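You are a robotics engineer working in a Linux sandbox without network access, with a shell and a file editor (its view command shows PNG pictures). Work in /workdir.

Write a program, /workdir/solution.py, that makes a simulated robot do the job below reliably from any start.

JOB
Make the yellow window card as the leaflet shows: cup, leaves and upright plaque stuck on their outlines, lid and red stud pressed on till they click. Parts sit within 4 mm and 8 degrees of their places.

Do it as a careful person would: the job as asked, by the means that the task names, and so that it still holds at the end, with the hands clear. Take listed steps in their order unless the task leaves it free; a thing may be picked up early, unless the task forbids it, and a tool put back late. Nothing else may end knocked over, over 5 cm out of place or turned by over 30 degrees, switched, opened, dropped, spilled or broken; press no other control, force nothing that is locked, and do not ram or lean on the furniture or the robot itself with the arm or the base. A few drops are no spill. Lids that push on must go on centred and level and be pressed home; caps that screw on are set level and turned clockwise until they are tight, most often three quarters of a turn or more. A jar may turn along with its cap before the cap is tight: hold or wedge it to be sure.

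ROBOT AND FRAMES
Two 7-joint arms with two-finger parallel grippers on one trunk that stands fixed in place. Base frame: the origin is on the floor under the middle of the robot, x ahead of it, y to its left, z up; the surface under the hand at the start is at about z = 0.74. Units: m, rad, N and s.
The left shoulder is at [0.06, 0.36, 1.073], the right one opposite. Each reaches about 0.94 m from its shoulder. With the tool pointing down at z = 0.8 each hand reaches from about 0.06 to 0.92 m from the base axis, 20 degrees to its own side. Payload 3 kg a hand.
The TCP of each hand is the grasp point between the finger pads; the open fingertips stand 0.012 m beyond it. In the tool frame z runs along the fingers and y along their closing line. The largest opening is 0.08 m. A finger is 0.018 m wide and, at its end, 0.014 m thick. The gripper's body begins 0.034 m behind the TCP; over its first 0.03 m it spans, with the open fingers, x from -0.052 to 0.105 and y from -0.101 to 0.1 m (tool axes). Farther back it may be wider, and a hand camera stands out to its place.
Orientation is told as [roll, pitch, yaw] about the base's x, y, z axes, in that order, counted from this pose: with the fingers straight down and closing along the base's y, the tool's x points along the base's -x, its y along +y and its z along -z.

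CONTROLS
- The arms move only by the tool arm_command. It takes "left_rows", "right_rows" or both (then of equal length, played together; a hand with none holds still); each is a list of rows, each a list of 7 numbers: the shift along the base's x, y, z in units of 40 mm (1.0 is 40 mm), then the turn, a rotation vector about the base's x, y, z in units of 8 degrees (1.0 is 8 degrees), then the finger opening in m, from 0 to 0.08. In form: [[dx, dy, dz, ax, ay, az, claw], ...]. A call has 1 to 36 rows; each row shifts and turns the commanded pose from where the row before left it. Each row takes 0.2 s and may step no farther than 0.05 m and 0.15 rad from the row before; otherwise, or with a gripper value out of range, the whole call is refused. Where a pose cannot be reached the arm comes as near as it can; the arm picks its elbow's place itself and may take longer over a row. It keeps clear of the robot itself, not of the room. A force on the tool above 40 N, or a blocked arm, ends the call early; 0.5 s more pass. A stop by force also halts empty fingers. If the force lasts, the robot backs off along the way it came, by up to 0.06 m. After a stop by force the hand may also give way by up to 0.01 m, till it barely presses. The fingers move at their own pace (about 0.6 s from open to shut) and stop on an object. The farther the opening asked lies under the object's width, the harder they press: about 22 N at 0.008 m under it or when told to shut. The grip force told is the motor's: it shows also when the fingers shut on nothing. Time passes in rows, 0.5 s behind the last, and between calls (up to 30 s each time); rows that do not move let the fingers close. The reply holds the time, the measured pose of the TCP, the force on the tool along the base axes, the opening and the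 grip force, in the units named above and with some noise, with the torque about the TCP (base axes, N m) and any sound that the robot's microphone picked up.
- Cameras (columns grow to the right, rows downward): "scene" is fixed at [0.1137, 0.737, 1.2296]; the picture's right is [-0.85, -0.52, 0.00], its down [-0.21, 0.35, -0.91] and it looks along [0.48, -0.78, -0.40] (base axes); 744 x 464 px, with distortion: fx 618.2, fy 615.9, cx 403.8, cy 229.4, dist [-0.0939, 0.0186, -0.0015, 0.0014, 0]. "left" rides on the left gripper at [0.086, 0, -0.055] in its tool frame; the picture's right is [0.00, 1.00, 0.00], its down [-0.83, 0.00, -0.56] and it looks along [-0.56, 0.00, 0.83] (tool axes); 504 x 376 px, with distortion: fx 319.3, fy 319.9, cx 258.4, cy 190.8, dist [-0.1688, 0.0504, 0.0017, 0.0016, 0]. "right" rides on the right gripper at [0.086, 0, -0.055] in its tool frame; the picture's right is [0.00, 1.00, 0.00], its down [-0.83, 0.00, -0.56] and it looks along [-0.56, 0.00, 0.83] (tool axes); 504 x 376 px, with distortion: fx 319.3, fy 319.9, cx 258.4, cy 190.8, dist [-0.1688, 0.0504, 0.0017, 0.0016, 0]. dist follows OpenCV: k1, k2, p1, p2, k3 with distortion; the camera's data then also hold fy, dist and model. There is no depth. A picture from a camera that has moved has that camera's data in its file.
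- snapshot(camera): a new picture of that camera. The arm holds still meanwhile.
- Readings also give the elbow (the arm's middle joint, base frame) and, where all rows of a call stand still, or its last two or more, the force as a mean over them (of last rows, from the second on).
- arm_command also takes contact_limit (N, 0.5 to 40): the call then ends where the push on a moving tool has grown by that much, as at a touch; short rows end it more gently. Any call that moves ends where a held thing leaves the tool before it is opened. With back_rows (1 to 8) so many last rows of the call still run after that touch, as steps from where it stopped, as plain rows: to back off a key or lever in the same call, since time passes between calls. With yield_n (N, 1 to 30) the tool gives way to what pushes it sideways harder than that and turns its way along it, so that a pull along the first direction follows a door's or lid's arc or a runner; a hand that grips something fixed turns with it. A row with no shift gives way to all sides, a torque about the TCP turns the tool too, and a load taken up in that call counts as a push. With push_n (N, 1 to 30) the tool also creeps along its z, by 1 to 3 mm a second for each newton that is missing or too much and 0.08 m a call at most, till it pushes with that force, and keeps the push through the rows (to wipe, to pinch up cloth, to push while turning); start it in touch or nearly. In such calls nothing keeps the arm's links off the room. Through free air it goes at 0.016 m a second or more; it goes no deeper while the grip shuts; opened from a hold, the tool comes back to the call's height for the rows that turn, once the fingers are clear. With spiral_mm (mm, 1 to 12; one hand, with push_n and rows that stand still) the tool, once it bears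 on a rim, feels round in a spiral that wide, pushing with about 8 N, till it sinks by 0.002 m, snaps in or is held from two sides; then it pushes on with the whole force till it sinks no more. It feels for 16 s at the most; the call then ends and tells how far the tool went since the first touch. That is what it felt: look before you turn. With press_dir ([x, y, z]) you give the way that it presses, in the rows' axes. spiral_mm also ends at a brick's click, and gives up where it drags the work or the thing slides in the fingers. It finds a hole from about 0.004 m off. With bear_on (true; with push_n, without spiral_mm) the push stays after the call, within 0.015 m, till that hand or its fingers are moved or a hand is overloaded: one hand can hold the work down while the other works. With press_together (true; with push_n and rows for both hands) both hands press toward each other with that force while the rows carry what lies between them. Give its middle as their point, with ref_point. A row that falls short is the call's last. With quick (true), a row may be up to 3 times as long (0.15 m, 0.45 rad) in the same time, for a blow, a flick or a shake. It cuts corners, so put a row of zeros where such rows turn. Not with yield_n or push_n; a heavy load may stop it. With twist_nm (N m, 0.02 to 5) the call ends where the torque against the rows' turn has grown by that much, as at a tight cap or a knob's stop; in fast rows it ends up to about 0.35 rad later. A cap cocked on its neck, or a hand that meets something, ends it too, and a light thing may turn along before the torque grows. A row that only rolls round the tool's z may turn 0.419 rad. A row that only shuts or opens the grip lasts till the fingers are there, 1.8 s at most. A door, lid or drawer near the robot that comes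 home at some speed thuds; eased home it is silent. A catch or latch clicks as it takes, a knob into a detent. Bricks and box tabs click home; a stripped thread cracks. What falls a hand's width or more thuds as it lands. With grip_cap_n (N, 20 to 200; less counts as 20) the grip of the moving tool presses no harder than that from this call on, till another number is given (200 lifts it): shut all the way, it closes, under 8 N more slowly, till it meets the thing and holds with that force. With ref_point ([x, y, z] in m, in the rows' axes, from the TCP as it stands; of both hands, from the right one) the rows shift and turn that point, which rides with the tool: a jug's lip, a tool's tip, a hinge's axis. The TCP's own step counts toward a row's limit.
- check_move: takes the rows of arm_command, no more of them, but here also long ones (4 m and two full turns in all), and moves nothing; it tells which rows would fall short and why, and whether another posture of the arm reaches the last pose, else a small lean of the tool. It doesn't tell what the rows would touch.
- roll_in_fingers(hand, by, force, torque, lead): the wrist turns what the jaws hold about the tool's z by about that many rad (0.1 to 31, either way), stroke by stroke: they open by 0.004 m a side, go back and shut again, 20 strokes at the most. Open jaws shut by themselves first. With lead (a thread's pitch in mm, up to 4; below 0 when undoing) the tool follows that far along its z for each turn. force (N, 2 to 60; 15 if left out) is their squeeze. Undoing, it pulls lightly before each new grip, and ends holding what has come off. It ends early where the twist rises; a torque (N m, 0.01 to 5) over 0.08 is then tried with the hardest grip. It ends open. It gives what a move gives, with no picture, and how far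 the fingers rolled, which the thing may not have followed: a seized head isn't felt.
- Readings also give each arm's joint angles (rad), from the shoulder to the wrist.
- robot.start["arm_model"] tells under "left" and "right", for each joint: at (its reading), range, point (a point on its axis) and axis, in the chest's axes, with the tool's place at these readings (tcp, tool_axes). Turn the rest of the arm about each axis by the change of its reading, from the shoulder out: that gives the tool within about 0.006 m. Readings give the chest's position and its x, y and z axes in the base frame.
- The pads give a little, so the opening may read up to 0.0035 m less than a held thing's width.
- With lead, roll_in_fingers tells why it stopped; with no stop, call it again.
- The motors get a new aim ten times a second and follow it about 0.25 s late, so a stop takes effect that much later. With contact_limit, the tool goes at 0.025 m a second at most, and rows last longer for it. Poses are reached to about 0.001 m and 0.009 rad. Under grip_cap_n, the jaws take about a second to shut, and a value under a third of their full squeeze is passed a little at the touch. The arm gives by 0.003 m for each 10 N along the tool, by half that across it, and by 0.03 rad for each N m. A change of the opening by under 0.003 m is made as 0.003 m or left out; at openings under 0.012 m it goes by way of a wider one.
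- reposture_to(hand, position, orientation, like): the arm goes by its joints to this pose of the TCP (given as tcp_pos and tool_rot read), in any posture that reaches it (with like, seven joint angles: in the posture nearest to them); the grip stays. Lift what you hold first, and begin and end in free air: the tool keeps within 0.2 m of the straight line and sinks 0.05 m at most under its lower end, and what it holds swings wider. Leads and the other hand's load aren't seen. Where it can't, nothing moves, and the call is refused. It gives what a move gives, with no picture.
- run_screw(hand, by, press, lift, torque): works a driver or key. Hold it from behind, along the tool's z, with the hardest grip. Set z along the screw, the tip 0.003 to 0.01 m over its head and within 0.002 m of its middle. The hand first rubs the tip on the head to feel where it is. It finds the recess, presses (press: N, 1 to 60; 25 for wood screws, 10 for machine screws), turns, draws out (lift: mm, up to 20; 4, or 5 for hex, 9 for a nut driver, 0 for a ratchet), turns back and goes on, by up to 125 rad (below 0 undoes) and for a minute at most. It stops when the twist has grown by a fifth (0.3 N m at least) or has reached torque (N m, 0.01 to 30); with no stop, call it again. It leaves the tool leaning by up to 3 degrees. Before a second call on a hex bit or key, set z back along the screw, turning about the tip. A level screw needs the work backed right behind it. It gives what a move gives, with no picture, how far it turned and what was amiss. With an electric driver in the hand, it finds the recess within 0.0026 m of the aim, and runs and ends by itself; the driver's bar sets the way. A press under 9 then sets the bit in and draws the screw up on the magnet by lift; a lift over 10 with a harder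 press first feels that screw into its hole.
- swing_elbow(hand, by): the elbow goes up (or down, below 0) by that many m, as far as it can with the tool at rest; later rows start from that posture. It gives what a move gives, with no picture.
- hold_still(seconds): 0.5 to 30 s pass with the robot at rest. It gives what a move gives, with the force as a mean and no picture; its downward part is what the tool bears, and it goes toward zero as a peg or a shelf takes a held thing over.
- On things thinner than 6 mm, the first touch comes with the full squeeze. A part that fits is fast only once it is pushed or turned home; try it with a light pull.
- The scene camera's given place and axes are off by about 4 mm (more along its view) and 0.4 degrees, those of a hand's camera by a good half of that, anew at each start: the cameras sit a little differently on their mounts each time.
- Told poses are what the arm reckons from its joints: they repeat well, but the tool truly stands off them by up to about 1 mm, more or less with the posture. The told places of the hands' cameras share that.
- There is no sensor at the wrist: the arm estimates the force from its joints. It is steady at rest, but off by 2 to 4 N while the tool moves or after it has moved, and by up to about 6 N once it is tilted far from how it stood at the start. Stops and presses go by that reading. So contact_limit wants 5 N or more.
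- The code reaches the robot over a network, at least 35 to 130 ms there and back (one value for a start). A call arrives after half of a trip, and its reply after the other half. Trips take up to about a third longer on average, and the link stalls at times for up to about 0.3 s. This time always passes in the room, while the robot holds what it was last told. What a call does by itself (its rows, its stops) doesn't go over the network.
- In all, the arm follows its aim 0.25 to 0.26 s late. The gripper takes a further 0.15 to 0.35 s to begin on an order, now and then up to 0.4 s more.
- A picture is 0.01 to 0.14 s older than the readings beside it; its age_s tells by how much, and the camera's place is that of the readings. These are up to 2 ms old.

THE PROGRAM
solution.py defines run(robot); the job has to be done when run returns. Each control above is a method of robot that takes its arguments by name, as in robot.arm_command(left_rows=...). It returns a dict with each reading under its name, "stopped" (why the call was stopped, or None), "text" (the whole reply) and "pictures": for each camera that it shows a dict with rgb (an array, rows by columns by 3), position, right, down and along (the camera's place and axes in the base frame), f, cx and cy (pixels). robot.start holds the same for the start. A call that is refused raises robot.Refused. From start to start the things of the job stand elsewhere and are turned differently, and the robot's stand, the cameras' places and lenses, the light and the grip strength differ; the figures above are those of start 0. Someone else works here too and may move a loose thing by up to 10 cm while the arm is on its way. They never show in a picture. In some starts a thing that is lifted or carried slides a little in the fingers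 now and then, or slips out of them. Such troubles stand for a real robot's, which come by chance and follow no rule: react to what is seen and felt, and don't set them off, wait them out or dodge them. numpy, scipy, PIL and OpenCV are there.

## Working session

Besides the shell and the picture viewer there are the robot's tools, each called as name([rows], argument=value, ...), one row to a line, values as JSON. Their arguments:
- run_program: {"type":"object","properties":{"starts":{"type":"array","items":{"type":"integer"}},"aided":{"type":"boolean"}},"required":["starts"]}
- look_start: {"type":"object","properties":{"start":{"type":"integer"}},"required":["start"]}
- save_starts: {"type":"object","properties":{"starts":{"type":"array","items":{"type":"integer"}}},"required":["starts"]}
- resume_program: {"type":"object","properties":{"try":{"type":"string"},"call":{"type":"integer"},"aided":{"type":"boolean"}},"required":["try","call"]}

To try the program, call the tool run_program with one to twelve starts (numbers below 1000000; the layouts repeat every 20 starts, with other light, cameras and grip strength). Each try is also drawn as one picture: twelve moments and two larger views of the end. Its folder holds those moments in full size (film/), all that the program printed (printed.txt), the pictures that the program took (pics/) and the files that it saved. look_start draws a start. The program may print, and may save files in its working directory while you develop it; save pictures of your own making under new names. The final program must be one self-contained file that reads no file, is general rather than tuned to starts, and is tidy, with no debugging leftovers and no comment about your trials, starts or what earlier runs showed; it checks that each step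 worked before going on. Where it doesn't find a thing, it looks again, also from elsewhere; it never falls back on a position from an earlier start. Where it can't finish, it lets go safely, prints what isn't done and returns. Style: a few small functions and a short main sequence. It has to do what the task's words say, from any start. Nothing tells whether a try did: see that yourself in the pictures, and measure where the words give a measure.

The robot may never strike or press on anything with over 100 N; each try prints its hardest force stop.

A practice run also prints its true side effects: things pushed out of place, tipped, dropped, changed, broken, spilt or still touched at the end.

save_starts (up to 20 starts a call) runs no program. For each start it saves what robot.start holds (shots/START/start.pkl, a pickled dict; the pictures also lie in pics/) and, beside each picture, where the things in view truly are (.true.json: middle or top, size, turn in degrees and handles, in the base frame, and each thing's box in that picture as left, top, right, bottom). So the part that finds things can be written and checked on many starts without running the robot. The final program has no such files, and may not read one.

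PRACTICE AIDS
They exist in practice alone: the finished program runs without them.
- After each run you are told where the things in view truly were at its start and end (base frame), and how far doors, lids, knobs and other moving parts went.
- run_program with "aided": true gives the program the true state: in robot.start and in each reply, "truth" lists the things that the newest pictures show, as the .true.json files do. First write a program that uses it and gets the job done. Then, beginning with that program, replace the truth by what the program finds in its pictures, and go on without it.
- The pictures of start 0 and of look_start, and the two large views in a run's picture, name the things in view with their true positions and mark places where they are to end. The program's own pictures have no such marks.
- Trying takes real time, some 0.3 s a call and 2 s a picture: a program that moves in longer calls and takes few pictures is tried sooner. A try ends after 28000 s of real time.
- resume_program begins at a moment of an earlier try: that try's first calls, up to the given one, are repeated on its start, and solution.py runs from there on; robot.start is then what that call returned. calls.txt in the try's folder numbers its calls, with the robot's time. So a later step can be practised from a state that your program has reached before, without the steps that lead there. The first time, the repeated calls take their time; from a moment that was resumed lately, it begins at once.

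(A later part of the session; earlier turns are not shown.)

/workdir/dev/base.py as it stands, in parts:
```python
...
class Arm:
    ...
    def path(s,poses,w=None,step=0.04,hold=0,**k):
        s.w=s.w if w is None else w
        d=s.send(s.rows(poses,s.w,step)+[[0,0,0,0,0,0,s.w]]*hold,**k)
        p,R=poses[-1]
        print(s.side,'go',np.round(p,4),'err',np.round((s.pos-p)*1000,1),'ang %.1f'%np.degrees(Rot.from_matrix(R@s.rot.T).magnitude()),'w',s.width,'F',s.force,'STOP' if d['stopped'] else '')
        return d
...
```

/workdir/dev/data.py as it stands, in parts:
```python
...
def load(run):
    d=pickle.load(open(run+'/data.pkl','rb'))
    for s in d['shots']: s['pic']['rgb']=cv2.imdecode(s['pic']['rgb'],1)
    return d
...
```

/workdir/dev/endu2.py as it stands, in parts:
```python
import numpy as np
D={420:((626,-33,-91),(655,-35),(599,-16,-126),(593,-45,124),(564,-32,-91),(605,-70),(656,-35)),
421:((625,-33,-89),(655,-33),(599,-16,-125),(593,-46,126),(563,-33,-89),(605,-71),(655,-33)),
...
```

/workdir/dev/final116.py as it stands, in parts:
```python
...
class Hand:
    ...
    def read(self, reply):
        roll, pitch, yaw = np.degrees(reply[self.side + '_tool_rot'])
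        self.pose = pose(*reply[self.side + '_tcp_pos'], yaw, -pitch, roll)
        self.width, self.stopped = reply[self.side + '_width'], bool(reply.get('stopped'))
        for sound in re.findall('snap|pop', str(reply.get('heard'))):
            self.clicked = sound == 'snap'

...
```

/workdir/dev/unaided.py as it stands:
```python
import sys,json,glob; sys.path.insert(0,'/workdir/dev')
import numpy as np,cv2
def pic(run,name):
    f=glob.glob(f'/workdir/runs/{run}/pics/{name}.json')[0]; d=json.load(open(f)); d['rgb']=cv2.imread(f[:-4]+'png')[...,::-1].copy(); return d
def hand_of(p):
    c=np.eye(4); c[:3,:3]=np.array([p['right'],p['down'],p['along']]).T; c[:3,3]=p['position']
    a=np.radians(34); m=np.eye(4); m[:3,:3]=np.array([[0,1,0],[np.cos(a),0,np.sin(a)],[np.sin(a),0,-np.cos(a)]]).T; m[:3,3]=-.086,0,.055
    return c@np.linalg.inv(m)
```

View /tmp/a.png

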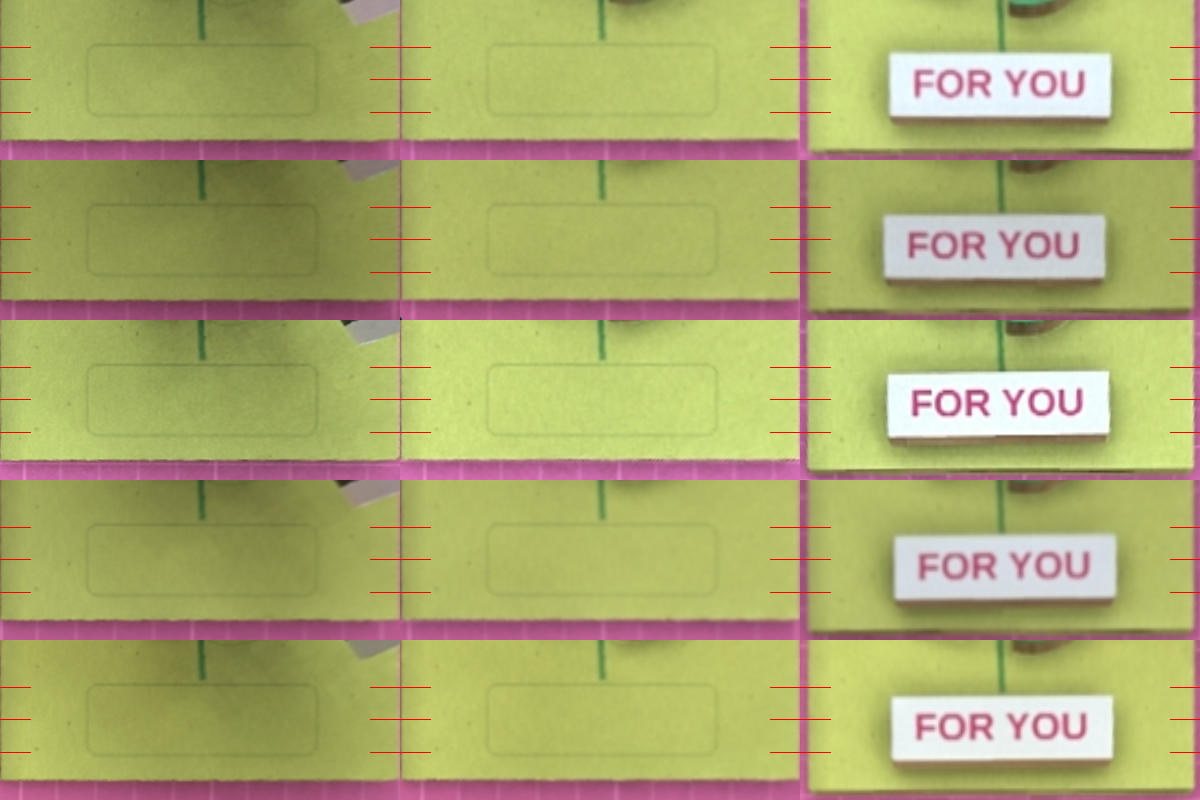

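run_program(starts=[430,431,432,433,434,435,436,437,438,439])

```text
start 430: the program ran to its end; ended at 578 s after 361 calls; force stops 0; side effects: none; picture: runs/117_start430/film.png
truly, at the start (base frame, m): yellow window card middle [0.698, -0.067, 0.754], turned -116.0 degrees; shaker cup middle [0.54, 0.175, 0.758], turned -106.0 degrees; gold shaker bead middle [0.6, 0.06, 0.754], turned -36.0 degrees; gold shaker bead middle [0.682, 0.265, 0.754], turned -131.0 degrees; gold shaker bead middle [0.737, 0.162, 0.754], turned 37.0 degrees; stick-on leaf middle [0.78, -0.185, 0.761], turned -90.0 degrees; stick-on leaf middle [0.78, -0.255, 0.761], turned -90.0 degrees; stick-on plaque middle [0.7, -0.22, 0.761], turned -90.0 degrees; shaker lid middle [0.821, 0.219, 0.755], turned 81.0 degrees; red press stud middle [0.843, -0.124, 0.755], turned -78.0 degrees; pink project board middle [0.69, 0.015, 0.749], turned -90.0 degrees; yellow window card cover middle [0.734, 0.025, 0.76], turned to 11.0 degrees (shut 180.0, open 0.0)
truly, at the end (base frame, m): yellow window card middle [0.623, -0.037, 0.754], turned -91.0 degrees; shaker cup middle [0.654, -0.037, 0.759], turned -106.0 degrees; gold shaker bead middle [0.651, -0.029, 0.759], turned -4.0 degrees; gold shaker bead middle [0.663, -0.043, 0.759], turned -94.0 degrees; gold shaker bead middle [0.643, -0.043, 0.759], turned 60.0 degrees; stick-on leaf middle [0.597, -0.021, 0.756], turned -126.0 degrees; stick-on leaf middle [0.59, -0.049, 0.756], turned 123.0 degrees; stick-on plaque middle [0.562, -0.036, 0.756], turned -91.0 degrees; shaker lid middle [0.654, -0.037, 0.766], turned 90.0 degrees; red press stud middle [0.602, -0.074, 0.758], turned 3.0 degrees
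truly, parts that move: yellow window card cover turns from 180 (shut) to 0 (open) degrees: 11 at the start, 11 to 180.1 on the way, 179.7 at the end
The card is made.

start 431: the program ran to its end; ended at 538 s after 330 calls; force stops 0; side effects: none; picture: runs/117_start431/film.png
truly, at the start (base frame, m): yellow window card middle [0.577, -0.082, 0.754], turned -158.0 degrees; shaker cup middle [0.692, 0.106, 0.758], turned -53.0 degrees; gold shaker bead middle [0.805, 0.28, 0.754], turned -160.0 degrees; gold shaker bead middle [0.584, 0.23, 0.754], turned 148.0 degrees; gold shaker bead middle [0.538, 0.048, 0.754], turned -154.0 degrees; stick-on leaf middle [0.78, -0.235, 0.761], turned -90.0 degrees; stick-on leaf middle [0.78, -0.305, 0.761], turned -90.0 degrees; stick-on plaque middle [0.7, -0.27, 0.761], turned -90.0 degrees; shaker lid middle [0.603, 0.317, 0.755], turned 24.0 degrees; red press stud middle [0.582, 0.065, 0.755], turned 153.0 degrees; yellow window card cover middle [0.665, -0.037, 0.76], turned to 11.0 degrees (shut 180.0, open 0.0); pink project board middle [0.69, -0.035, 0.749], turned -90.0 degrees
truly, at the end (base frame, m): yellow window card middle [0.629, -0.031, 0.754], turned -90.0 degrees; shaker cup middle [0.66, -0.031, 0.759], turned 16.0 degrees; gold shaker bead middle [0.67, -0.035, 0.759], turned -86.0 degrees; gold shaker bead middle [0.659, -0.021, 0.759], turned -141.0 degrees; gold shaker bead middle [0.652, -0.038, 0.759], turned -85.0 degrees; stick-on leaf middle [0.596, -0.043, 0.756], turned 125.0 degrees; stick-on leaf middle [0.603, -0.013, 0.756], turned -125.0 degrees; stick-on plaque middle [0.567, -0.032, 0.756], turned -89.0 degrees; shaker lid middle [0.66, -0.031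, 0.765], turned 93.0 degrees; red press stud middle [0.608, -0.068, 0.758], turned -116.0 degrees
truly, parts that move: yellow window card cover turns from 180 (shut) to 0 (open) degrees: 11 at the start, 10.9 to 180.1 on the way, 179.7 at the end
The card is made.

start 432: the program ran to its end; ended at 514 s after 340 calls; force stops 0; side effects: none; picture: runs/117_start432/film.png
truly, at the start (base frame, m): yellow window card middle [0.67, -0.135, 0.754], turned -90.0 degrees; shaker cup middle [0.616, 0.076, 0.758], turned -79.0 degrees; gold shaker bead middle [0.684, 0.087, 0.756], turned -132.0 degrees; gold shaker bead middle [0.533, 0.176, 0.754], turned -29.0 degrees; gold shaker bead middle [0.768, -0.094, 0.754], turned 36.0 degrees; stick-on leaf middle [0.73, -0.285, 0.761], turned -90.0 degrees; stick-on leaf middle [0.73, -0.355, 0.761], turned -90.0 degrees; stick-on plaque middle [0.65, -0.32, 0.761], turned -90.0 degrees; shaker lid middle [0.771, 0.075, 0.755], turned -43.0 degrees; red press stud middle [0.568, -0.082, 0.755], turned -99.0 degrees; pink project board middle [0.64, -0.085, 0.749], turned -90.0 degrees; yellow window card cover middle [0.661, -0.036, 0.76], turned to 11.0 degrees (shut 180.0, open 0.0)
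truly, at the end (base frame, m): yellow window card middle [0.623, -0.039, 0.754], turned -89.0 degrees; shaker cup middle [0.654, -0.038, 0.759], turned -77.0 degrees; gold shaker bead middle [0.651, -0.028, 0.759], turned -131.0 degrees; gold shaker bead middle [0.666, -0.038, 0.759], turned -45.0 degrees; gold shaker bead middle [0.649, -0.046, 0.759], turned 39.0 degrees; stick-on leaf middle [0.589, -0.053, 0.756], turned 126.0 degrees; stick-on leaf middle [0.596, -0.022, 0.756], turned -124.0 degrees; stick-on plaque middle [0.561, -0.039, 0.756], turned -89.0 degrees; shaker lid middle [0.654, -0.038, 0.765], turned -42.0 degrees; red press stud middle [0.603, -0.076, 0.758], turned -14.0 degrees
truly, parts that move: yellow window card cover turns from 180 (shut) to 0 (open) degrees: 11 at the start, 11 to 180.1 on the way, 179.7 at the end
The card is made.

start 433: the program ran to its end; ended at 498 s after 319 calls; force stops 0; side effects: none; picture: runs/117_start433/film.png
truly, at the start (base frame, m): yellow window card middle [0.668, 0.103, 0.754], turned 100.0 degrees; shaker cup middle [0.649, 0.382, 0.758], turned 176.0 degrees; gold shaker bead middle [0.535, 0.147, 0.754], turned -14.0 degrees; gold shaker bead middle [0.751, 0.232, 0.754], turned -85.0 degrees; gold shaker bead middle [0.508, 0.274, 0.754], turned 2.0 degrees; stick-on leaf middle [0.73, -0.185, 0.761], turned -90.0 degrees; stick-on leaf middle [0.73, -0.255, 0.761], turned -90.0 degrees; stick-on plaque middle [0.65, -0.22, 0.761], turned -90.0 degrees; shaker lid middle [0.548, 0.339, 0.755], turned -166.0 degrees; red press stud middle [0.629, -0.098, 0.755], turned -156.0 degrees; yellow window card cover middle [0.694, 0.007, 0.76], turned to 11.0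 degrees (shut 180.0, open 0.0); pink project board middle [0.64, 0.015, 0.749], turned -90.0 degrees
truly, at the end (base frame, m): yellow window card middle [0.625, -0.034, 0.754], turned -90.0 degrees; shaker cup middle [0.654, -0.033, 0.759], turned -14.0 degrees; gold shaker bead middle [0.645, -0.039, 0.759], turned 155.0 degrees; gold shaker bead middle [0.656, -0.022, 0.759], turned 86.0 degrees; gold shaker bead middle [0.665, -0.038, 0.759], turned 172.0 degrees; stick-on leaf middle [0.599, -0.018, 0.756], turned -125.0 degrees; stick-on leaf middle [0.592, -0.046, 0.756], turned 125.0 degrees; stick-on plaque middle [0.564, -0.033, 0.756], turned -91.0 degrees; shaker lid middle [0.654, -0.033, 0.765], turned 3.0 degrees; red press stud middle [0.605, -0.071, 0.758], turned -69.0 degrees
truly, parts that move: yellow window card cover turns from 180 (shut) to 0 (open) degrees: 11 at the start, 11 to 180.1 on the way, 179.7 at the end
The card is made.

start 434: the program ran to its end; ended at 644 s after 400 calls; force stops 0; side effects: none; picture: runs/117_start434/film.png
truly, at the start (base frame, m): yellow window card middle [0.663, -0.042, 0.754], turned -21.0 degrees; shaker cup middle [0.677, 0.384, 0.758], turned 174.0 degrees; gold shaker bead middle [0.66, 0.256, 0.754], turned 8.0 degrees; gold shaker bead middle [0.532, 0.364, 0.754], turned -153.0 degrees; gold shaker bead middle [0.515, 0.275, 0.754], turned -112.0 degrees; stick-on leaf middle [0.68, -0.185, 0.761], turned -90.0 degrees; stick-on leaf middle [0.68, -0.255, 0.761], turned -90.0 degrees; stick-on plaque middle [0.6, -0.22, 0.761], turned -90.0 degrees; shaker lid middle [0.723, 0.278, 0.755], turned -88.0 degrees; red press stud middle [0.709, -0.19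, 0.755], turned 101.0 degrees; yellow window card cover middle [0.567, -0.014, 0.76], turned to 11.0 degrees (shut 180.0, open 0.0); pink project board middle [0.59, 0.015, 0.749], turned -90.0 degrees
truly, at the end (base frame, m): yellow window card middle [0.623, -0.039, 0.754], turned -91.0 degrees; shaker cup middle [0.652, -0.04, 0.759], turned 103.0 degrees; gold shaker bead middle [0.653, -0.028, 0.759], turned -59.0 degrees; gold shaker bead middle [0.661, -0.044, 0.759], turned 135.0 degrees; gold shaker bead middle [0.643, -0.041, 0.759], turned 177.0 degrees; stick-on leaf middle [0.591, -0.053, 0.756], turned 123.0 degrees; stick-on leaf middle [0.597, -0.022, 0.756], turned -126.0 degrees; stick-on plaque middle [0.561, -0.037, 0.756], turned -91.0 degrees; shaker lid middle [0.652, -0.04, 0.765], turned -159.0 degrees; red press stud middle [0.602, -0.076, 0.758], turned -166.0 degrees
truly, parts that move: yellow window card cover turns from 180 (shut) to 0 (open) degrees: 11 at the start, 11 to 180.1 on the way, 179.7 at the end
The card is made.

start 435: the program ran to its end; ended at 481 s after 314 calls; force stops 0; side effects: none; picture: runs/117_start435/film.png
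truly, at the start (base frame, m): yellow window card middle [0.713, 0.079, 0.754], turned 38.0 degrees; shaker cup middle [0.756, 0.252, 0.76], turned -105.0 degrees; gold shaker bead middle [0.845, 0.223, 0.754], turned 159.0 degrees; gold shaker bead middle [0.726, 0.371, 0.754], turned 9.0 degrees; gold shaker bead middle [0.871, 0.025, 0.744], turned -65.0 degrees; stick-on leaf middle [0.78, -0.185, 0.761], turned -90.0 degrees; stick-on leaf middle [0.78, -0.255, 0.761], turned -90.0 degrees; stick-on plaque middle [0.7, -0.22, 0.761], turned -90.0 degrees; shaker lid middle [0.585, 0.16, 0.755], turned 180.0 degrees; red press stud middle [0.603, -0.243, 0.755], turned -40.0 degrees; yellow window card cover middle [0.641, 0.011, 0.76], turned to 11.0 degrees (shut 180.0, open 0.0); pink project board middle [0.69, 0.015, 0.749], turned -90.0 degrees
truly, at the end (base frame, m): yellow window card middle [0.623, -0.032, 0.754], turned -91.0 degrees; shaker cup middle [0.653, -0.033, 0.759], turned 124.0 degrees; gold shaker bead middle [0.654, -0.02, 0.759], turned 28.0 degrees; gold shaker bead middle [0.644, -0.036, 0.759], turned -122.0 degrees; gold shaker bead middle [0.66, -0.038, 0.759], turned 43.0 degrees; stick-on leaf middle [0.592, -0.045, 0.756], turned 127.0 degrees; stick-on leaf middle [0.596, -0.016, 0.756], turned -126.0 degrees; stick-on plaque middle [0.562, -0.031, 0.756], turned -90.0 degrees; shaker lid middle [0.653, -0.033, 0.766], turned 49.0 degrees; red press stud middle [0.603, -0.069, 0.758], turned 49.0 degrees
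truly, parts that move: yellow window card cover turns from 180 (shut) to 0 (open) degrees: 11 at the start, 11 to 180.1 on the way, 179.7 at the end
The card is made.

start 436: the program ran to its end; ended at 464 s after 301 calls; force stops 0; side effects: none; picture: runs/117_start436/film.png
truly, at the start (base frame, m): yellow window card middle [0.58, 0.003, 0.754], turned 120.0 degrees; shaker cup middle [0.767, 0.386, 0.758], turned -80.0 degrees; gold shaker bead middle [0.763, 0.241, 0.754], turned 94.0 degrees; gold shaker bead middle [0.706, 0.386, 0.754], turned -45.0 degrees; gold shaker bead middle [0.643, 0.14, 0.754], turned -94.0 degrees; stick-on leaf middle [0.73, -0.185, 0.761], turned -90.0 degrees; stick-on leaf middle [0.73, -0.255, 0.761], turned -90.0 degrees; stick-on plaque middle [0.65, -0.22, 0.761], turned -90.0 degrees; shaker lid middle [0.665, 0.298, 0.755], turned -174.0 degrees; red press stud middle [0.495, -0.247, 0.755], turned -148.0 degrees; yellow window card cover middle [0.637, -0.079, 0.76], turned to 11.0 degrees (shut 180.0, open 0.0); pink project board middle [0.64, 0.015, 0.749], turned -90.0 degrees; window card leaflet middle [0.92, -0.032, 0.873], turned -89.0 degrees
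truly, at the end (base frame, m): yellow window card middle [0.624, -0.033, 0.754], turned -92.0 degrees; shaker cup middle [0.654, -0.034, 0.759], turned 69.0 degrees; gold shaker bead middle [0.663, -0.039, 0.759], turned -116.0 degrees; gold shaker bead middle [0.655, -0.023, 0.759], turned 99.0 degrees; gold shaker bead middle [0.644, -0.039, 0.759], turned 55.0 degrees; stick-on leaf middle [0.592, -0.045, 0.756], turned 123.0 degrees; stick-on leaf middle [0.599, -0.015, 0.756], turned -127.0 degrees; stick-on plaque middle [0.562, -0.031, 0.756], turned -92.0 degrees; shaker lid middle [0.653, -0.034, 0.766], turned -25.0 degrees; red press stud middle [0.602, -0.069, 0.758], turned -61.0 degrees
truly, parts that move: yellow window card cover turns from 180 (shut) to 0 (open) degrees: 11 at the start, 10.9 to 180.1 on the way, 179.7 at the end
The card is made.

start 437: the program ran to its end; ended at 481 s after 301 calls; force stops 0; side effects: none; picture: runs/117_start437/film.png
truly, at the start (base frame, m): yellow window card middle [0.493, 0.051, 0.754], turned 114.0 degrees; shaker cup middle [0.732, 0.421, 0.758], turned -67.0 degrees; gold shaker bead middle [0.589, 0.402, 0.754], turned 174.0 degrees; gold shaker bead middle [0.549, 0.192, 0.754], turned -114.0 degrees; gold shaker bead middle [0.471, 0.205, 0.754], turned -34.0 degrees; stick-on leaf middle [0.68, -0.135, 0.761], turned -90.0 degrees; stick-on leaf middle [0.68, -0.205, 0.761], turned -90.0 degrees; stick-on plaque middle [0.6, -0.17, 0.761], turned -90.0 degrees; shaker lid middle [0.699, 0.056, 0.755], turned -111.0 degrees; red press stud middle [0.49, -0.22, 0.755], turned 93.0 degrees; pink project board middle [0.59, 0.065, 0.749], turned -90.0 degrees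; yellow window card cover middle [0.542, -0.036, 0.76], turned to 11.0 degrees (shut 180.0, open 0.0); window card leaflet middle [0.922, 0.053, 0.873], turned -97.0 degrees
truly, at the end (base frame, m): yellow window card middle [0.625, -0.029, 0.754], turned -89.0 degrees; shaker cup middle [0.655, -0.029, 0.759], turned 94.0 degrees; gold shaker bead middle [0.666, -0.033, 0.759], turned -23.0 degrees; gold shaker bead middle [0.647, -0.035, 0.759], turned 47.0 degrees; gold shaker bead middle [0.657, -0.017, 0.759], turned 128.0 degrees; stick-on leaf middle [0.593, -0.043, 0.756], turned 127.0 degrees; stick-on leaf middle [0.598, -0.013, 0.756], turned -123.0 degrees; stick-on plaque middle [0.564, -0.03, 0.756], turned -88.0 degrees; shaker lid middle [0.655, -0.029, 0.765], turned 50.0 degrees; red press stud middle [0.606, -0.067, 0.758], turned -176.0 degrees
truly, parts that move: yellow window card cover turns from 180 (shut) to 0 (open) degrees: 11 at the start, 10.8 to 180.1 on the way, 179.7 at the end
The card is made.

start 438: the program ran to its end; ended at 519 s after 326 calls; force stops 0; side effects: none; picture: runs/117_start438/film.png
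truly, at the start (base frame, m): yellow window card middle [0.651, 0.028, 0.754], turned 178.0 degrees; shaker cup middle [0.506, 0.077, 0.758], turned -155.0 degrees; gold shaker bead middle [0.517, 0.24, 0.754], turned -57.0 degrees; gold shaker bead middle [0.621, 0.456, 0.754], turned -148.0 degrees; gold shaker bead middle [0.516, -0.019, 0.754], turned -51.0 degrees; stick-on leaf middle [0.73, -0.135, 0.761], turned -90.0 degrees; stick-on leaf middle [0.73, -0.205, 0.761], turned -90.0 degrees; stick-on plaque middle [0.65, -0.17, 0.761], turned -90.0 degrees; shaker lid middle [0.779, 0.237, 0.755], turned -174.0 degrees; red press stud middle [0.592, -0.094, 0.755], turned -26.0 degrees; pink project board middle [0.64, 0.065, 0.749], turned -90.0 degrees; yellow window card cover middle [0.75, 0.033, 0.76], turned to 11.0 degrees (shut 180.0, open 0.0)
truly, at the end (base frame, m): yellow window card middle [0.624, -0.029, 0.754], turned -91.0 degrees; shaker cup middle [0.653, -0.029, 0.759], turned -66.0 degrees; gold shaker bead middle [0.651, -0.041, 0.759], turned 40.0 degrees; gold shaker bead middle [0.663, -0.03, 0.759], turned -64.0 degrees; gold shaker bead middle [0.646, -0.025, 0.759], turned 37.0 degrees; stick-on leaf middle [0.591, -0.041, 0.756], turned 124.0 degrees; stick-on leaf middle [0.598, -0.012, 0.756], turned -126.0 degrees; stick-on plaque middle [0.562, -0.028, 0.756], turned -91.0 degrees; shaker lid middle [0.653, -0.029, 0.766], turned -84.0 degrees; red press stud middle [0.603, -0.066, 0.758], turned 64.0 degrees
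truly, parts that move: yellow window card cover turns from 180 (shut) to 0 (open) degrees: 11 at the start, 10.9 to 180.1 on the way, 179.7 at the end
The card is made.

start 439: the program ran to its end; ended at 485 s after 312 calls; force stops 0; side effects: none; picture: runs/117_start439/film.png
truly, at the start (base frame, m): yellow window card middle [0.709, 0.054, 0.754], turned -72.0 degrees; shaker cup middle [0.654, 0.369, 0.758], turned 76.0 degrees; gold shaker bead middle [0.839, 0.092, 0.754], turned -62.0 degrees; gold shaker bead middle [0.552, 0.022, 0.754], turned 147.0 degrees; gold shaker bead middle [0.534, 0.133, 0.754], turned -95.0 degrees; stick-on leaf middle [0.78, -0.135, 0.761], turned -90.0 degrees; stick-on leaf middle [0.78, -0.205, 0.761], turned -90.0 degrees; stick-on plaque middle [0.7, -0.17, 0.761], turned -90.0 degrees; shaker lid middle [0.797, 0.42, 0.755], turned 36.0 degrees; red press stud middle [0.591, -0.19, 0.755], turned -8.0 degrees; yellow window card cover middle [0.671, 0.146, 0.76], turned to 11.0 degrees (shut 180.0, open 0.0); pink project board middle [0.69, 0.065, 0.749], turned -90.0 degrees
truly, at the end (base frame, m): yellow window card middle [0.628, -0.028, 0.754], turned -89.0 degrees; shaker cup middle [0.659, -0.029, 0.759], turned 57.0 degrees; gold shaker bead middle [0.657, -0.022, 0.759], turned -71.0 degrees; gold shaker bead middle [0.668, -0.036, 0.759], turned 126.0 degrees; gold shaker bead middle [0.65, -0.037, 0.759], turned -129.0 degrees; stick-on leaf middle [0.596, -0.043, 0.756], turned 126.0 degrees; stick-on leaf middle [0.601, -0.013, 0.756], turned -124.0 degrees; stick-on plaque middle [0.567, -0.029, 0.756], turned -89.0 degrees; shaker lid middle [0.659, -0.029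, 0.766], turned 17.0 degrees; red press stud middle [0.608, -0.066, 0.758], turned 128.0 degrees
truly, parts that move: yellow window card cover turns from 180 (shut) to 0 (open) degrees: 11 at the start, 11 to 180.1 on the way, 179.7 at the end
The card is made.
```

```bash
cd /workdir && python - <<'EOF'
import re
src=open('dev/endu2.py').read()
D='''D={430:((623,-37,-91),(654,-37),(597,-21,-126),(590,-49,123),(562,-36,-91),(602,-74),(654,-37)),
431:((629,-31,-90),(660,-31),(603,-13,-125),(596,-43,125),(567,-32,-89),(608,-68),(660,-31)),
432:((623,-39,-89),(654,-38),(596,-22,-124),(589,-53,126),(561,-39,-89),(603,-76),(654,-38)),
433:((625,-34,-90),(654,-33),(599,-18,-125),(592,-46,125),(564,-33,-91),(605,-71),(654,-33)),
434:((623,-39,-91),(652,-40),(597,-22,-126),(591,-53,123),(561,-37,-91),(602,-76),(652,-40)),
435:((623,-32,-91),(653,-33),(596,-16,-126),(592,-45,127),(562,-31,-90),(603,-69),(653,-33)),
436:((624,-33,-92),(654,-34),(599,-15,-127),(592,-45,123),(562,-31,-92),(602,-69),(653,-34)),
437:((625,-29,-89),(655,-29),(598,-13,-123),(593,-43,127),(564,-30,-88),(606,-67),(655,-29)),
438:((624,-29,-91),(653,-29),(598,-12,-126),(591,-41,124),(562,-28,-91),(603,-66),(653,-29)),
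439:((628,-28,-89),(659,-29),(601,-13,-124),(596,-43,126),(567,-29,-89),(608,-66),(659,-29))}
'''
exec('import numpy as np\n'+D+src[src.index('N=('):])
EOF
cat > dev/seq.py <<'EOF'
import sys,glob,json,os; sys.path.insert(0,'/workdir/dev')
import numpy as np
from unaided import hand_of
for d in sorted(glob.glob(f'/workdir/runs/{sys.argv[1]}')):
    o=[];last=0
    for f in sorted(glob.glob(d+'/pics/*.json')):
        n,s=os.path.basename(f)[:-5].split('_')[:2]
        if n=='000' or 'true' in f: continue
        h=hand_of(json.load(open(f)))[:3,3]*100
        o.append(f"{n}{s[0]}({h[0]:.0f},{h[1]:.0f},{h[2]:.0f})"); 
    print(d[-3:],len(o),' '.join(o)); print()
EOF
python dev/seq.py '117_*'; cat runs/117_start434/pics/0[1-9]*json | head -c 900; ls runs/117_start434
```

```text
430 cup(-0.5,+1.0) leaf1(+0.5,+0.7,+0d) leaf2(-0.4,+0.2,-1d) plaque(+0.1,-1.0,+0d) stud(+0.4,-0.4) lid(-0.5,+1.0)
431 cup(+0.0,+1.0) leaf1(-2.0,+1.0,+0d) leaf2(-1.0,+0.0,+0d) plaque(+1.0,-2.0,+1d) stud(+0.0,-1.0) lid(+0.0,+1.0)
432 cup(-0.5,+1.0) leaf1(-1.5,+0.3,+0d) leaf2(+0.4,-1.2,+0d) plaque(-1.1,-2.0,+0d) stud(-0.4,-0.6) lid(-0.5,+1.0)
433 cup(-1.0,-1.0) leaf1(+0.0,+1.0,+0d) leaf2(-1.0,+0.0,+0d) plaque(-1.0,-1.0,-1d) stud(+0.0,-0.0) lid(-1.0,-1.0)
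434 cup(+0.5,-1.0) leaf1(-0.5,+0.7,+0d) leaf2(+1.6,+1.2,-1d) plaque(-0.9,-2.0,+0d) stud(+0.4,-0.4) lid(+0.5,-1.0)
435 cup(+0.5,+0.0) leaf1(+0.5,-0.3,+0d) leaf2(+0.5,+2.2,+3d) plaque(+0.1,-1.0,+1d) stud(+0.3,+0.6) lid(+0.5,+0.0)
436 cup(-0.0,+0.0) leaf1(-1.1,+1.4,+0d) leaf2(+0.1,+1.4,+0d) plaque(+0.2,-2.0,+0d) stud(-0.3,-0.7) lid(-0.0,-1.0)
437 cup(+0.5,-0.0) leaf1(-0.5,+0.3,+1d) leaf2(+0.4,+0.8,+1d) plaque(-0.1,-1.0,+1d) stud(+0.7,+0.3) lid(+0.5,-0.0)
438 cup(-0.5,-1.0) leaf1(-0.5,+0.7,+0d) leaf2(-0.4,+0.2,+0d) plaque(+0.1,-2.0,+0d) stud(+0.4,-0.4) lid(-0.5,-1.0)
439 cup(+1.5,+1.0) leaf1(+0.5,+0.3,+0d) leaf2(+1.4,+0.7,+0d) plaque(-0.1,-1.0,+0d) stud(+0.6,-0.7) lid(+1.5,+1.0)
430 74 006l(70,21,104) 008l(55,21,104) 016r(70,-21,104) 018r(55,-21,104) 027l(54,18,84) 029l(54,18,80) 037l(72,-8,81) 039l(72,-8,78) 049l(72,-8,85) 058l(73,-8,85) 066r(60,6,84) 069r(60,6,80) 076r(73,-7,82) 078r(73,-7,80) 089r(73,-7,85) 097l(74,16,84) 099l(74,16,80) 101l(68,21,84) 104l(68,20,80) 111l(72,-8,82) 113l(72,-8,80) 123l(71,-8,85) 126l(68,27,84) 128l(68,26,80) 138l(73,-8,82) 140l(73,-9,85) 143l(70,21,104) 145l(55,21,104) 152r(70,-21,104) 154r(55,-21,104) 161l(69,24,84) 164l(69,24,80) 170l(73,-8,82) 172l(73,-8,80) 182l(73,-9,85) 185l(82,22,84) 187l(82,22,80) 193l(73,-8,85) 196l(72,-8,79) 204l(72,-8,85) 212l(73,-8,85) 220l(73,-8,85) 227r(84,-12,84) 229r(84,-12,80) 243r(62,-18,84) 245r(72,-8,85) 251r(72,-8,81) 260r(65,-3,85) 268r(65,-3,85) 275l(62,-3,95) 290r(60,-6,83) 293r(62,-18,84) 295r(62,-18,80) 301r(60,-7,81) 303r(60,-7,79) 313r(60,-7,85) 319r(78,-18,84) 321r(78,-18,80) 328r(59,-2,81) 330r(59,-2,78) 338r(59,-2,85) 346r(59,-2,85) 348r(78,-25,85) 350r(78,-25,80) 356r(59,-5,81) 358r(59,-5,78) 367r(59,-5,85) 374r(59,-5,85) 376r(70,-22,85) 378r(70,-22,80) 385r(56,-3,81) 387r(56,-4,78) 395r(56,-4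,85) 403r(56,-4,85)

431 66 006l(70,21,104) 008l(55,21,104) 016r(70,-21,104) 018r(55,-21,104) 026l(69,11,84) 029l(69,11,80) 036l(59,-11,81) 039l(59,-11,78) 049l(59,-11,85) 058l(59,-11,85) 060l(58,23,84) 063l(59,23,80) 065l(57,15,84) 068l(57,15,80) 075l(60,-11,82) 077l(60,-11,80) 088l(60,-11,85) 097r(54,5,84) 099r(54,5,80) 106r(58,-11,82) 108r(58,-11,80) 119r(58,-11,85) 126l(81,28,84) 128l(81,28,80) 135l(59,-12,82) 137l(58,-12,80) 148l(58,-12,85) 150l(60,32,84) 152l(60,32,79) 159l(59,-11,85) 161l(59,-11,79) 170l(59,-11,85) 178l(58,-11,85) 186l(58,-11,85) 193r(58,7,84) 195r(58,7,79) 209r(70,-19,84) 212r(59,-11,85) 217r(58,-11,81) 227r(65,-3,85) 235r(65,-3,85) 241l(62,-3,95) 257r(60,-6,83) 259r(70,-19,84) 262r(70,-19,79) 268r(61,-7,81) 270r(61,-7,78) 280r(61,-7,85) 286r(78,-30,85) 288r(78,-30,80) 295r(60,-2,81) 297r(60,-2,78) 306r(60,-2,85) 313r(60,-2,85) 315r(78,-23,85) 317r(78,-23,80) 324r(59,-5,81) 326r(59,-5,78) 334r(59,-5,85) 342r(59,-5,85) 344r(70,-27,85) 346r(70,-27,80) 352r(57,-3,81) 354r(57,-3,78) 363r(57,-3,85) 370r(56,-3,85)

432 68 006l(70,21,104) 008l(55,21,104) 016r(70,-21,104) 018r(55,-21,104) 021r(62,8,84) 023r(62,8,80) 031r(70,-14,81) 033r(70,-13,78) 043r(70,-13,85) 051r(70,-13,85) 054r(69,9,84) 056r(68,9,80) 064r(70,-13,82) 066r(70,-13,80) 077r(70,-12,85) 079r(77,-9,84) 082r(77,-9,80) 089r(69,-14,82) 091r(69,-14,80) 102r(69,-14,85) 110l(53,18,84) 112l(53,18,80) 119l(71,-14,82) 121l(71,-13,80) 132l(71,-14,85) 134l(77,8,84) 136l(77,8,80) 143l(70,-13,85) 145l(70,-13,79) 155l(70,-13,85) 163l(71,-13,85) 171l(71,-13,85) 178r(57,-8,84) 180r(57,-8,79) 194r(53,-18,84) 197r(70,-13,85) 202r(70,-13,81) 211r(70,-13,85) 219r(70,-13,85) 221r(70,-13,85) 226r(70,-13,81) 236r(65,-3,85) 244r(65,-3,85) 251l(62,-3,95) 266r(60,-7,83) 269r(53,-18,84) 271r(53,-18,80) 277r(60,-7,81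) 279r(60,-8,79) 289r(60,-8,85) 295r(73,-36,84) 298r(73,-35,80) 304r(59,-2,81) 306r(59,-2,78) 315r(59,-2,85) 322r(59,-2,85) 324r(73,-28,84) 326r(73,-28,80) 333r(59,-5,81) 335r(59,-5,78) 343r(59,-5,85) 351r(59,-5,85) 353r(65,-32,85) 355r(65,-32,80) 361r(56,-4,81) 363r(56,-4,78) 372r(56,-4,85) 379r(56,-4,85)

433 64 006l(70,21,104) 008l(55,21,104) 016r(70,-21,104) 019r(55,-21,104) 027l(65,38,84) 029l(65,38,80) 037l(64,10,81) 039l(64,10,78) 049l(64,10,85) 058l(64,10,85) 060l(75,23,84) 063l(75,23,80) 070l(64,9,82) 072l(64,9,80) 084l(64,8,85) 086l(53,15,84) 089l(53,15,80) 096l(64,10,82) 098l(64,10,80) 109l(65,10,85) 111l(51,27,84) 114l(51,27,80) 121l(63,10,82) 123l(63,10,80) 133l(63,10,85) 136l(55,34,84) 138l(55,34,79) 145l(64,10,85) 147l(64,10,79) 156l(64,10,85) 164l(64,10,85) 172l(64,10,85) 179r(63,-10,84) 182r(63,-10,79) 196r(59,-18,84) 203l(64,10,85) 209l(64,10,81) 220l(65,-3,85) 228l(65,-3,85) 230l(62,-3,95) 246r(60,-7,83) 248r(59,-18,84) 250r(59,-18,80) 257r(60,-7,81) 259r(60,-7,78) 269r(60,-7,85) 275r(73,-19,85) 278r(73,-18,80) 284r(60,-2,80) 286r(60,-2,78) 295r(60,-2,85) 302r(60,-2,85) 304r(73,-25,85) 306r(73,-25,80) 313r(59,-5,81) 315r(59,-5,78) 323r(59,-5,85) 331r(59,-5,85) 333r(65,-22,84) 335r(65,-22,80) 341r(56,-3,81) 344r(56,-3,78) 352r(56,-3,85) 359r(56,-3,85)

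434 81 006l(70,21,104) 009l(55,21,104) 016r(70,-21,104) 019r(55,-21,104) 027l(68,38,84) 029l(68,38,80) 037l(68,-1,81) 040l(67,-1,78) 049l(67,-1,85) 058l(67,-1,85) 061l(66,26,84) 063l(66,26,80) 065l(70,35,84) 068l(70,35,80) 076l(67,-1,82) 078l(67,-1,80) 089l(66,-1,85) 091l(52,28,84) 094l(51,27,80) 101l(67,-2,82) 103l(67,-2,80) 113l(68,-3,85) 116l(53,36,84) 118l(53,36,80) 128l(68,-1,82) 130l(68,-1,85) 133l(70,21,104) 135l(55,21,104) 142r(70,-21,104) 145r(55,-21,104) 152l(58,23,84) 154l(58,23,80) 161l(68,-1,82) 163l(68,-1,80) 173l(68,-1,85) 175l(72,28,84) 178l(72,28,79) 184l(67,-1,85) 186l(67,-1,79) 195l(67,-1,85) 203l(67,-1,85) 211l(67,-1,85) 218r(67,-1,85) 223r(67,-1,81) 233r(65,-3,85) 241r(65,-3,85) 248l(62,-3,95) 263r(60,-7,83) 266r(71,-19,84) 268r(71,-19,80) 274r(60,-7,81) 276r(60,-7,79) 286r(60,-7,85) 292r(68,-25,85) 295r(68,-26,80) 301r(60,-2,81) 303r(59,-2,78) 312r(59,-2,85) 319r(60,-2,85) 321r(68,-19,85) 323r(68,-19,80) 333r(59,-5,81) 335r(59,-5,85) 341l(70,21,104) 344l(55,21,104) 350r(70,-21,104) 352r(55,-21,104) 354r(70,-18,82) 383l(54,9,84) 386l(54,9,84) 388l(54,9,80) 394l(59,-5,81) 396l(59,-5,78) 404l(59,-5,85) 412l(59,-5,85) 418r(60,-22,85) 420r(60,-22,80) 426r(56,-4,81) 428r(56,-4,78) 437r(56,-4,85) 444r(56,-4,85)

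435 67 006l(70,21,104) 008l(55,21,104) 016r(70,-21,104) 018r(55,-21,104) 026l(76,25,84) 029l(76,25,80) 036l(69,10,81) 039l(69,10,78) 048l(69,10,85) 057l(70,10,85) 060l(85,22,84) 062l(85,22,80) 070l(69,10,82) 072l(69,10,80) 083l(69,9,85) 086l(73,37,84) 088l(73,37,80) 095l(70,10,82) 098l(70,10,80) 108l(70,10,85) 112l(87,2,83) 114l(87,3,79) 116l(89,9,83) 119l(89,9,79) 127l(70,11,82) 129l(70,11,80) 139l(70,12,85) 142l(59,16,84) 144l(59,16,80) 151l(69,10,85) 153l(69,10,79) 162l(69,10,85) 170l(69,10,85) 178l(70,10,85) 180l(70,10,85) 186l(69,10,81) 196l(65,-3,85) 204l(64,-3,85) 206l(62,-3,95) 222r(60,-7,83) 224r(60,-24,84) 227r(60,-24,79) 233r(60,-7,81) 235r(60,-7,79) 245r(60,-7,85) 252r(78,-26,85) 254r(78,-26,80) 260r(59,-2,81) 262r(59,-2,78) 271r(59,-2,85) 278r(59,-2,85) 281r(78,-18,85) 283r(78,-19,80) 292r(59,-5,81) 294r(59,-5,85) 297r(71,-13,84) 299r(71,-14,80) 305r(59,-5,81) 307r(59,-5,78) 316r(59,-5,85) 323r(59,-5,85) 325r(70,-22,85) 327r(70,-22,80) 334r(56,-3,81) 336r(56,-3,78) 344r(56,-3,85) 352r(56,-3,85)

436 61 006l(70,21,104) 008l(55,21,104) 016r(70,-21,104) 018r(55,-21,104) 026l(77,39,84) 028l(77,39,80) 036l(55,-1,81) 039l(55,-1,78) 048l(55,-1,85) 057l(55,-1,85) 060l(71,39,84) 062l(71,39,80) 070l(56,-2,82) 072l(56,-2,80) 083l(56,-2,85) 085l(65,14,84) 088l(64,14,80) 095l(56,-0,82) 097l(56,-1,80) 108l(56,-0,85) 110l(76,24,84) 113l(76,24,80) 120l(55,-1,82) 122l(55,-1,80) 132l(54,-1,85) 135l(67,30,84) 137l(66,30,79) 144l(55,-1,85) 146l(55,-1,79) 155l(55,-1,85) 163l(56,-1,85) 171l(56,-1,85) 178r(56,-1,85) 184r(56,-1,81) 194r(65,-3,85) 202r(65,-3,85) 209l(62,-3,95) 225r(60,-7,83) 228r(50,-25,84) 230r(50,-25,80) 236r(60,-7,81) 238r(60,-7,78) 248r(60,-7,85) 255r(73,-26,85) 257r(73,-26,80) 263r(60,-2,81) 265r(59,-2,78) 274r(60,-2,85) 281r(60,-2,85) 284r(73,-19,85) 286r(73,-19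,80) 292r(59,-5,81) 294r(59,-5,78) 303r(59,-5,85) 310r(59,-5,85) 312r(65,-22,85) 315r(65,-22,80) 321r(56,-3,81) 323r(56,-3,78) 331r(56,-3,85) 339r(56,-3,85)

437 61 006l(70,21,104) 008l(55,21,104) 016r(70,-21,104) 018r(55,-21,104) 026l(73,42,84) 028l(73,42,80) 036l(47,4,81) 039l(47,4,78) 048l(47,4,85) 057l(47,4,85) 060l(47,20,84) 062l(47,20,80) 070l(47,3,82) 072l(47,3,80) 083l(47,3,85) 086l(55,19,84) 088l(55,19,80) 095l(47,4,82) 098l(47,4,80) 108l(47,5,85) 111l(59,40,84) 113l(59,40,80) 120l(46,4,82) 122l(46,4,80) 133l(45,4,85) 135l(70,6,84) 137l(70,6,80) 144l(46,4,85) 146l(46,4,79) 155l(46,4,85) 163l(47,4,85) 171l(47,4,85) 178r(46,4,85) 184r(47,4,81) 194r(65,-3,85) 202r(65,-3,85) 209l(62,-3,95) 225r(60,-6,83) 228r(49,-22,84) 230r(49,-22,79) 236r(60,-7,81) 238r(60,-7,78) 248r(60,-7,85) 255r(68,-20,85) 257r(68,-20,80) 263r(59,-2,81) 265r(59,-2,78) 274r(59,-2,85) 281r(59,-1,85) 284r(68,-13,84) 286r(68,-13,80) 292r(59,-4,81) 294r(59,-5,78) 303r(59,-5,85) 310r(59,-5,85) 312r(60,-17,85) 315r(60,-17,80) 321r(56,-3,81) 323r(56,-3,78) 331r(56,-3,85) 339r(56,-3,85)

438 64 006l(70,21,104) 008l(55,21,104) 016r(70,-21,104) 018r(55,-21,104) 026l(51,8,84) 029l(51,8,80) 036l(65,-0,81) 039l(65,-0,78) 048l(65,-0,85) 057l(65,-0,85) 065r(52,-2,84) 068r(52,-2,80) 075r(66,-0,82) 077r(66,-0,80) 088r(66,-0,85) 096l(52,24,84) 098l(52,24,80) 105l(64,0,82) 107l(64,-0,80) 118l(64,0,85) 120l(62,45,84) 123l(62,46,80) 130l(65,-1,82) 132l(65,-1,80) 142l(65,-1,85) 144l(78,24,84) 147l(78,24,79) 153l(65,-0,85) 156l(65,-0,79) 164l(65,-0,85) 172l(65,-0,85) 180l(65,-0,85) 187r(59,-9,84) 189r(59,-9,79) 204r(57,-18,84) 206r(65,-0,85) 211r(65,-0,81) 221r(65,-3,85) 229r(65,-2,85) 236l(62,-2,95) 252r(60,-6,83) 254r(58,-18,84) 256r(57,-18,80) 263r(60,-7,81) 265r(60,-7,78) 274r(60,-7,85) 281r(73,-20,85) 283r(73,-20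,80) 289r(59,-1,81) 291r(60,-1,78) 300r(59,-1,85) 307r(59,-1,85) 310r(73,-13,84) 312r(73,-13,80) 318r(59,-4,81) 320r(59,-4,78) 329r(59,-4,85) 336r(59,-4,85) 338r(65,-17,85) 340r(65,-17,80) 347r(56,-3,81) 349r(56,-3,78) 357r(56,-3,85) 365r(56,-3,85)

439 67 006l(70,21,104) 008l(55,21,104) 016r(70,-21,104) 018r(55,-21,104) 026l(66,37,84) 028l(65,37,80) 036l(74,6,81) 038l(74,6,79) 048l(74,6,85) 057l(74,6,85) 059l(84,9,84) 062l(84,9,80) 069l(74,7,82) 071l(74,7,80) 083l(73,7,85) 085l(54,13,84) 088l(53,13,80) 095l(73,6,82) 097l(73,6,80) 108l(73,5,85) 110l(55,2,84) 113l(55,2,80) 120l(75,6,82) 122l(74,6,80) 132l(75,6,85) 135l(80,42,84) 137l(80,42,79) 144l(74,6,85) 146l(74,6,79) 155l(74,6,85) 163l(74,6,85) 171l(74,6,85) 173l(74,6,85) 179l(74,6,81) 189l(65,-2,85) 197l(65,-2,85) 199l(62,-3,95) 215r(60,-6,83) 218r(59,-19,84) 220r(59,-19,80) 230r(60,-7,81) 232r(60,-7,85) 234r(70,-21,104) 236r(55,-21,104) 238r(60,-18,84) 241r(60,-18,79) 247r(61,-7,81) 249r(60,-7,79) 259r(60,-7,85) 266r(78,-21,85) 268r(78,-21,80) 274r(60,-2,81) 276r(60,-1,78) 285r(60,-2,85) 292r(60,-2,85) 294r(78,-14,85) 297r(78,-14,80) 303r(59,-5,81) 305r(59,-4,78) 314r(59,-4,85) 321r(60,-5,85) 323r(70,-17,85) 325r(70,-17,80) 332r(57,-3,81) 334r(57,-3,78) 342r(57,-3,85) 350r(57,-3,85)

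{"position": [0.6248, -0.21, 1.1082], "right": [0.0042, 1.0, 0.0005], "down": [0.913, -0.0041, 0.4079], "along": [0.4079, -0.0013, -0.9131], "f": 319.3, "cx": 258.4, "cy": 190.8, "fy": 319.9, "dist": [-0.1688, 0.0504, 0.0017, 0.0016, 0], "model": "radial", "age_s": 0.037}{"position": [0.5009, -0.2097, 1.1282], "right": [0.0027, 1.0, -0.0007], "down": [0.9942, -0.0026, 0.1075], "along": [0.1075, -0.001, -0.9942], "f": 319.3, "cx": 258.4, "cy": 190.8, "fy": 319.9, "dist": [-0.1688, 0.0504, 0.0017, 0.0016, 0], "model": "radial", "age_s": 0.05}{"position": [0.5913, 0.3855, 0.8957], "right": [0.0024, 1.0, -0.0062], "down": [0.8319, 0.0014, 0.555], "along": [0.555, -0.0065, -0.8319], "f": 319.3, "cx": 258.4, "cy": 190.8, "fy": 319.9, "dist": [-0.1688, 0.0504, 0.0017, 0.0016, 0], "model": "radial", "age_s": 0.037}{"position": [0.5917, 0.3838, 0.8516], "right": [-0.006, 1.0, -0.006], "down": [0.calls.txt
film
film.png
pics
printed.txt
solution.py
```

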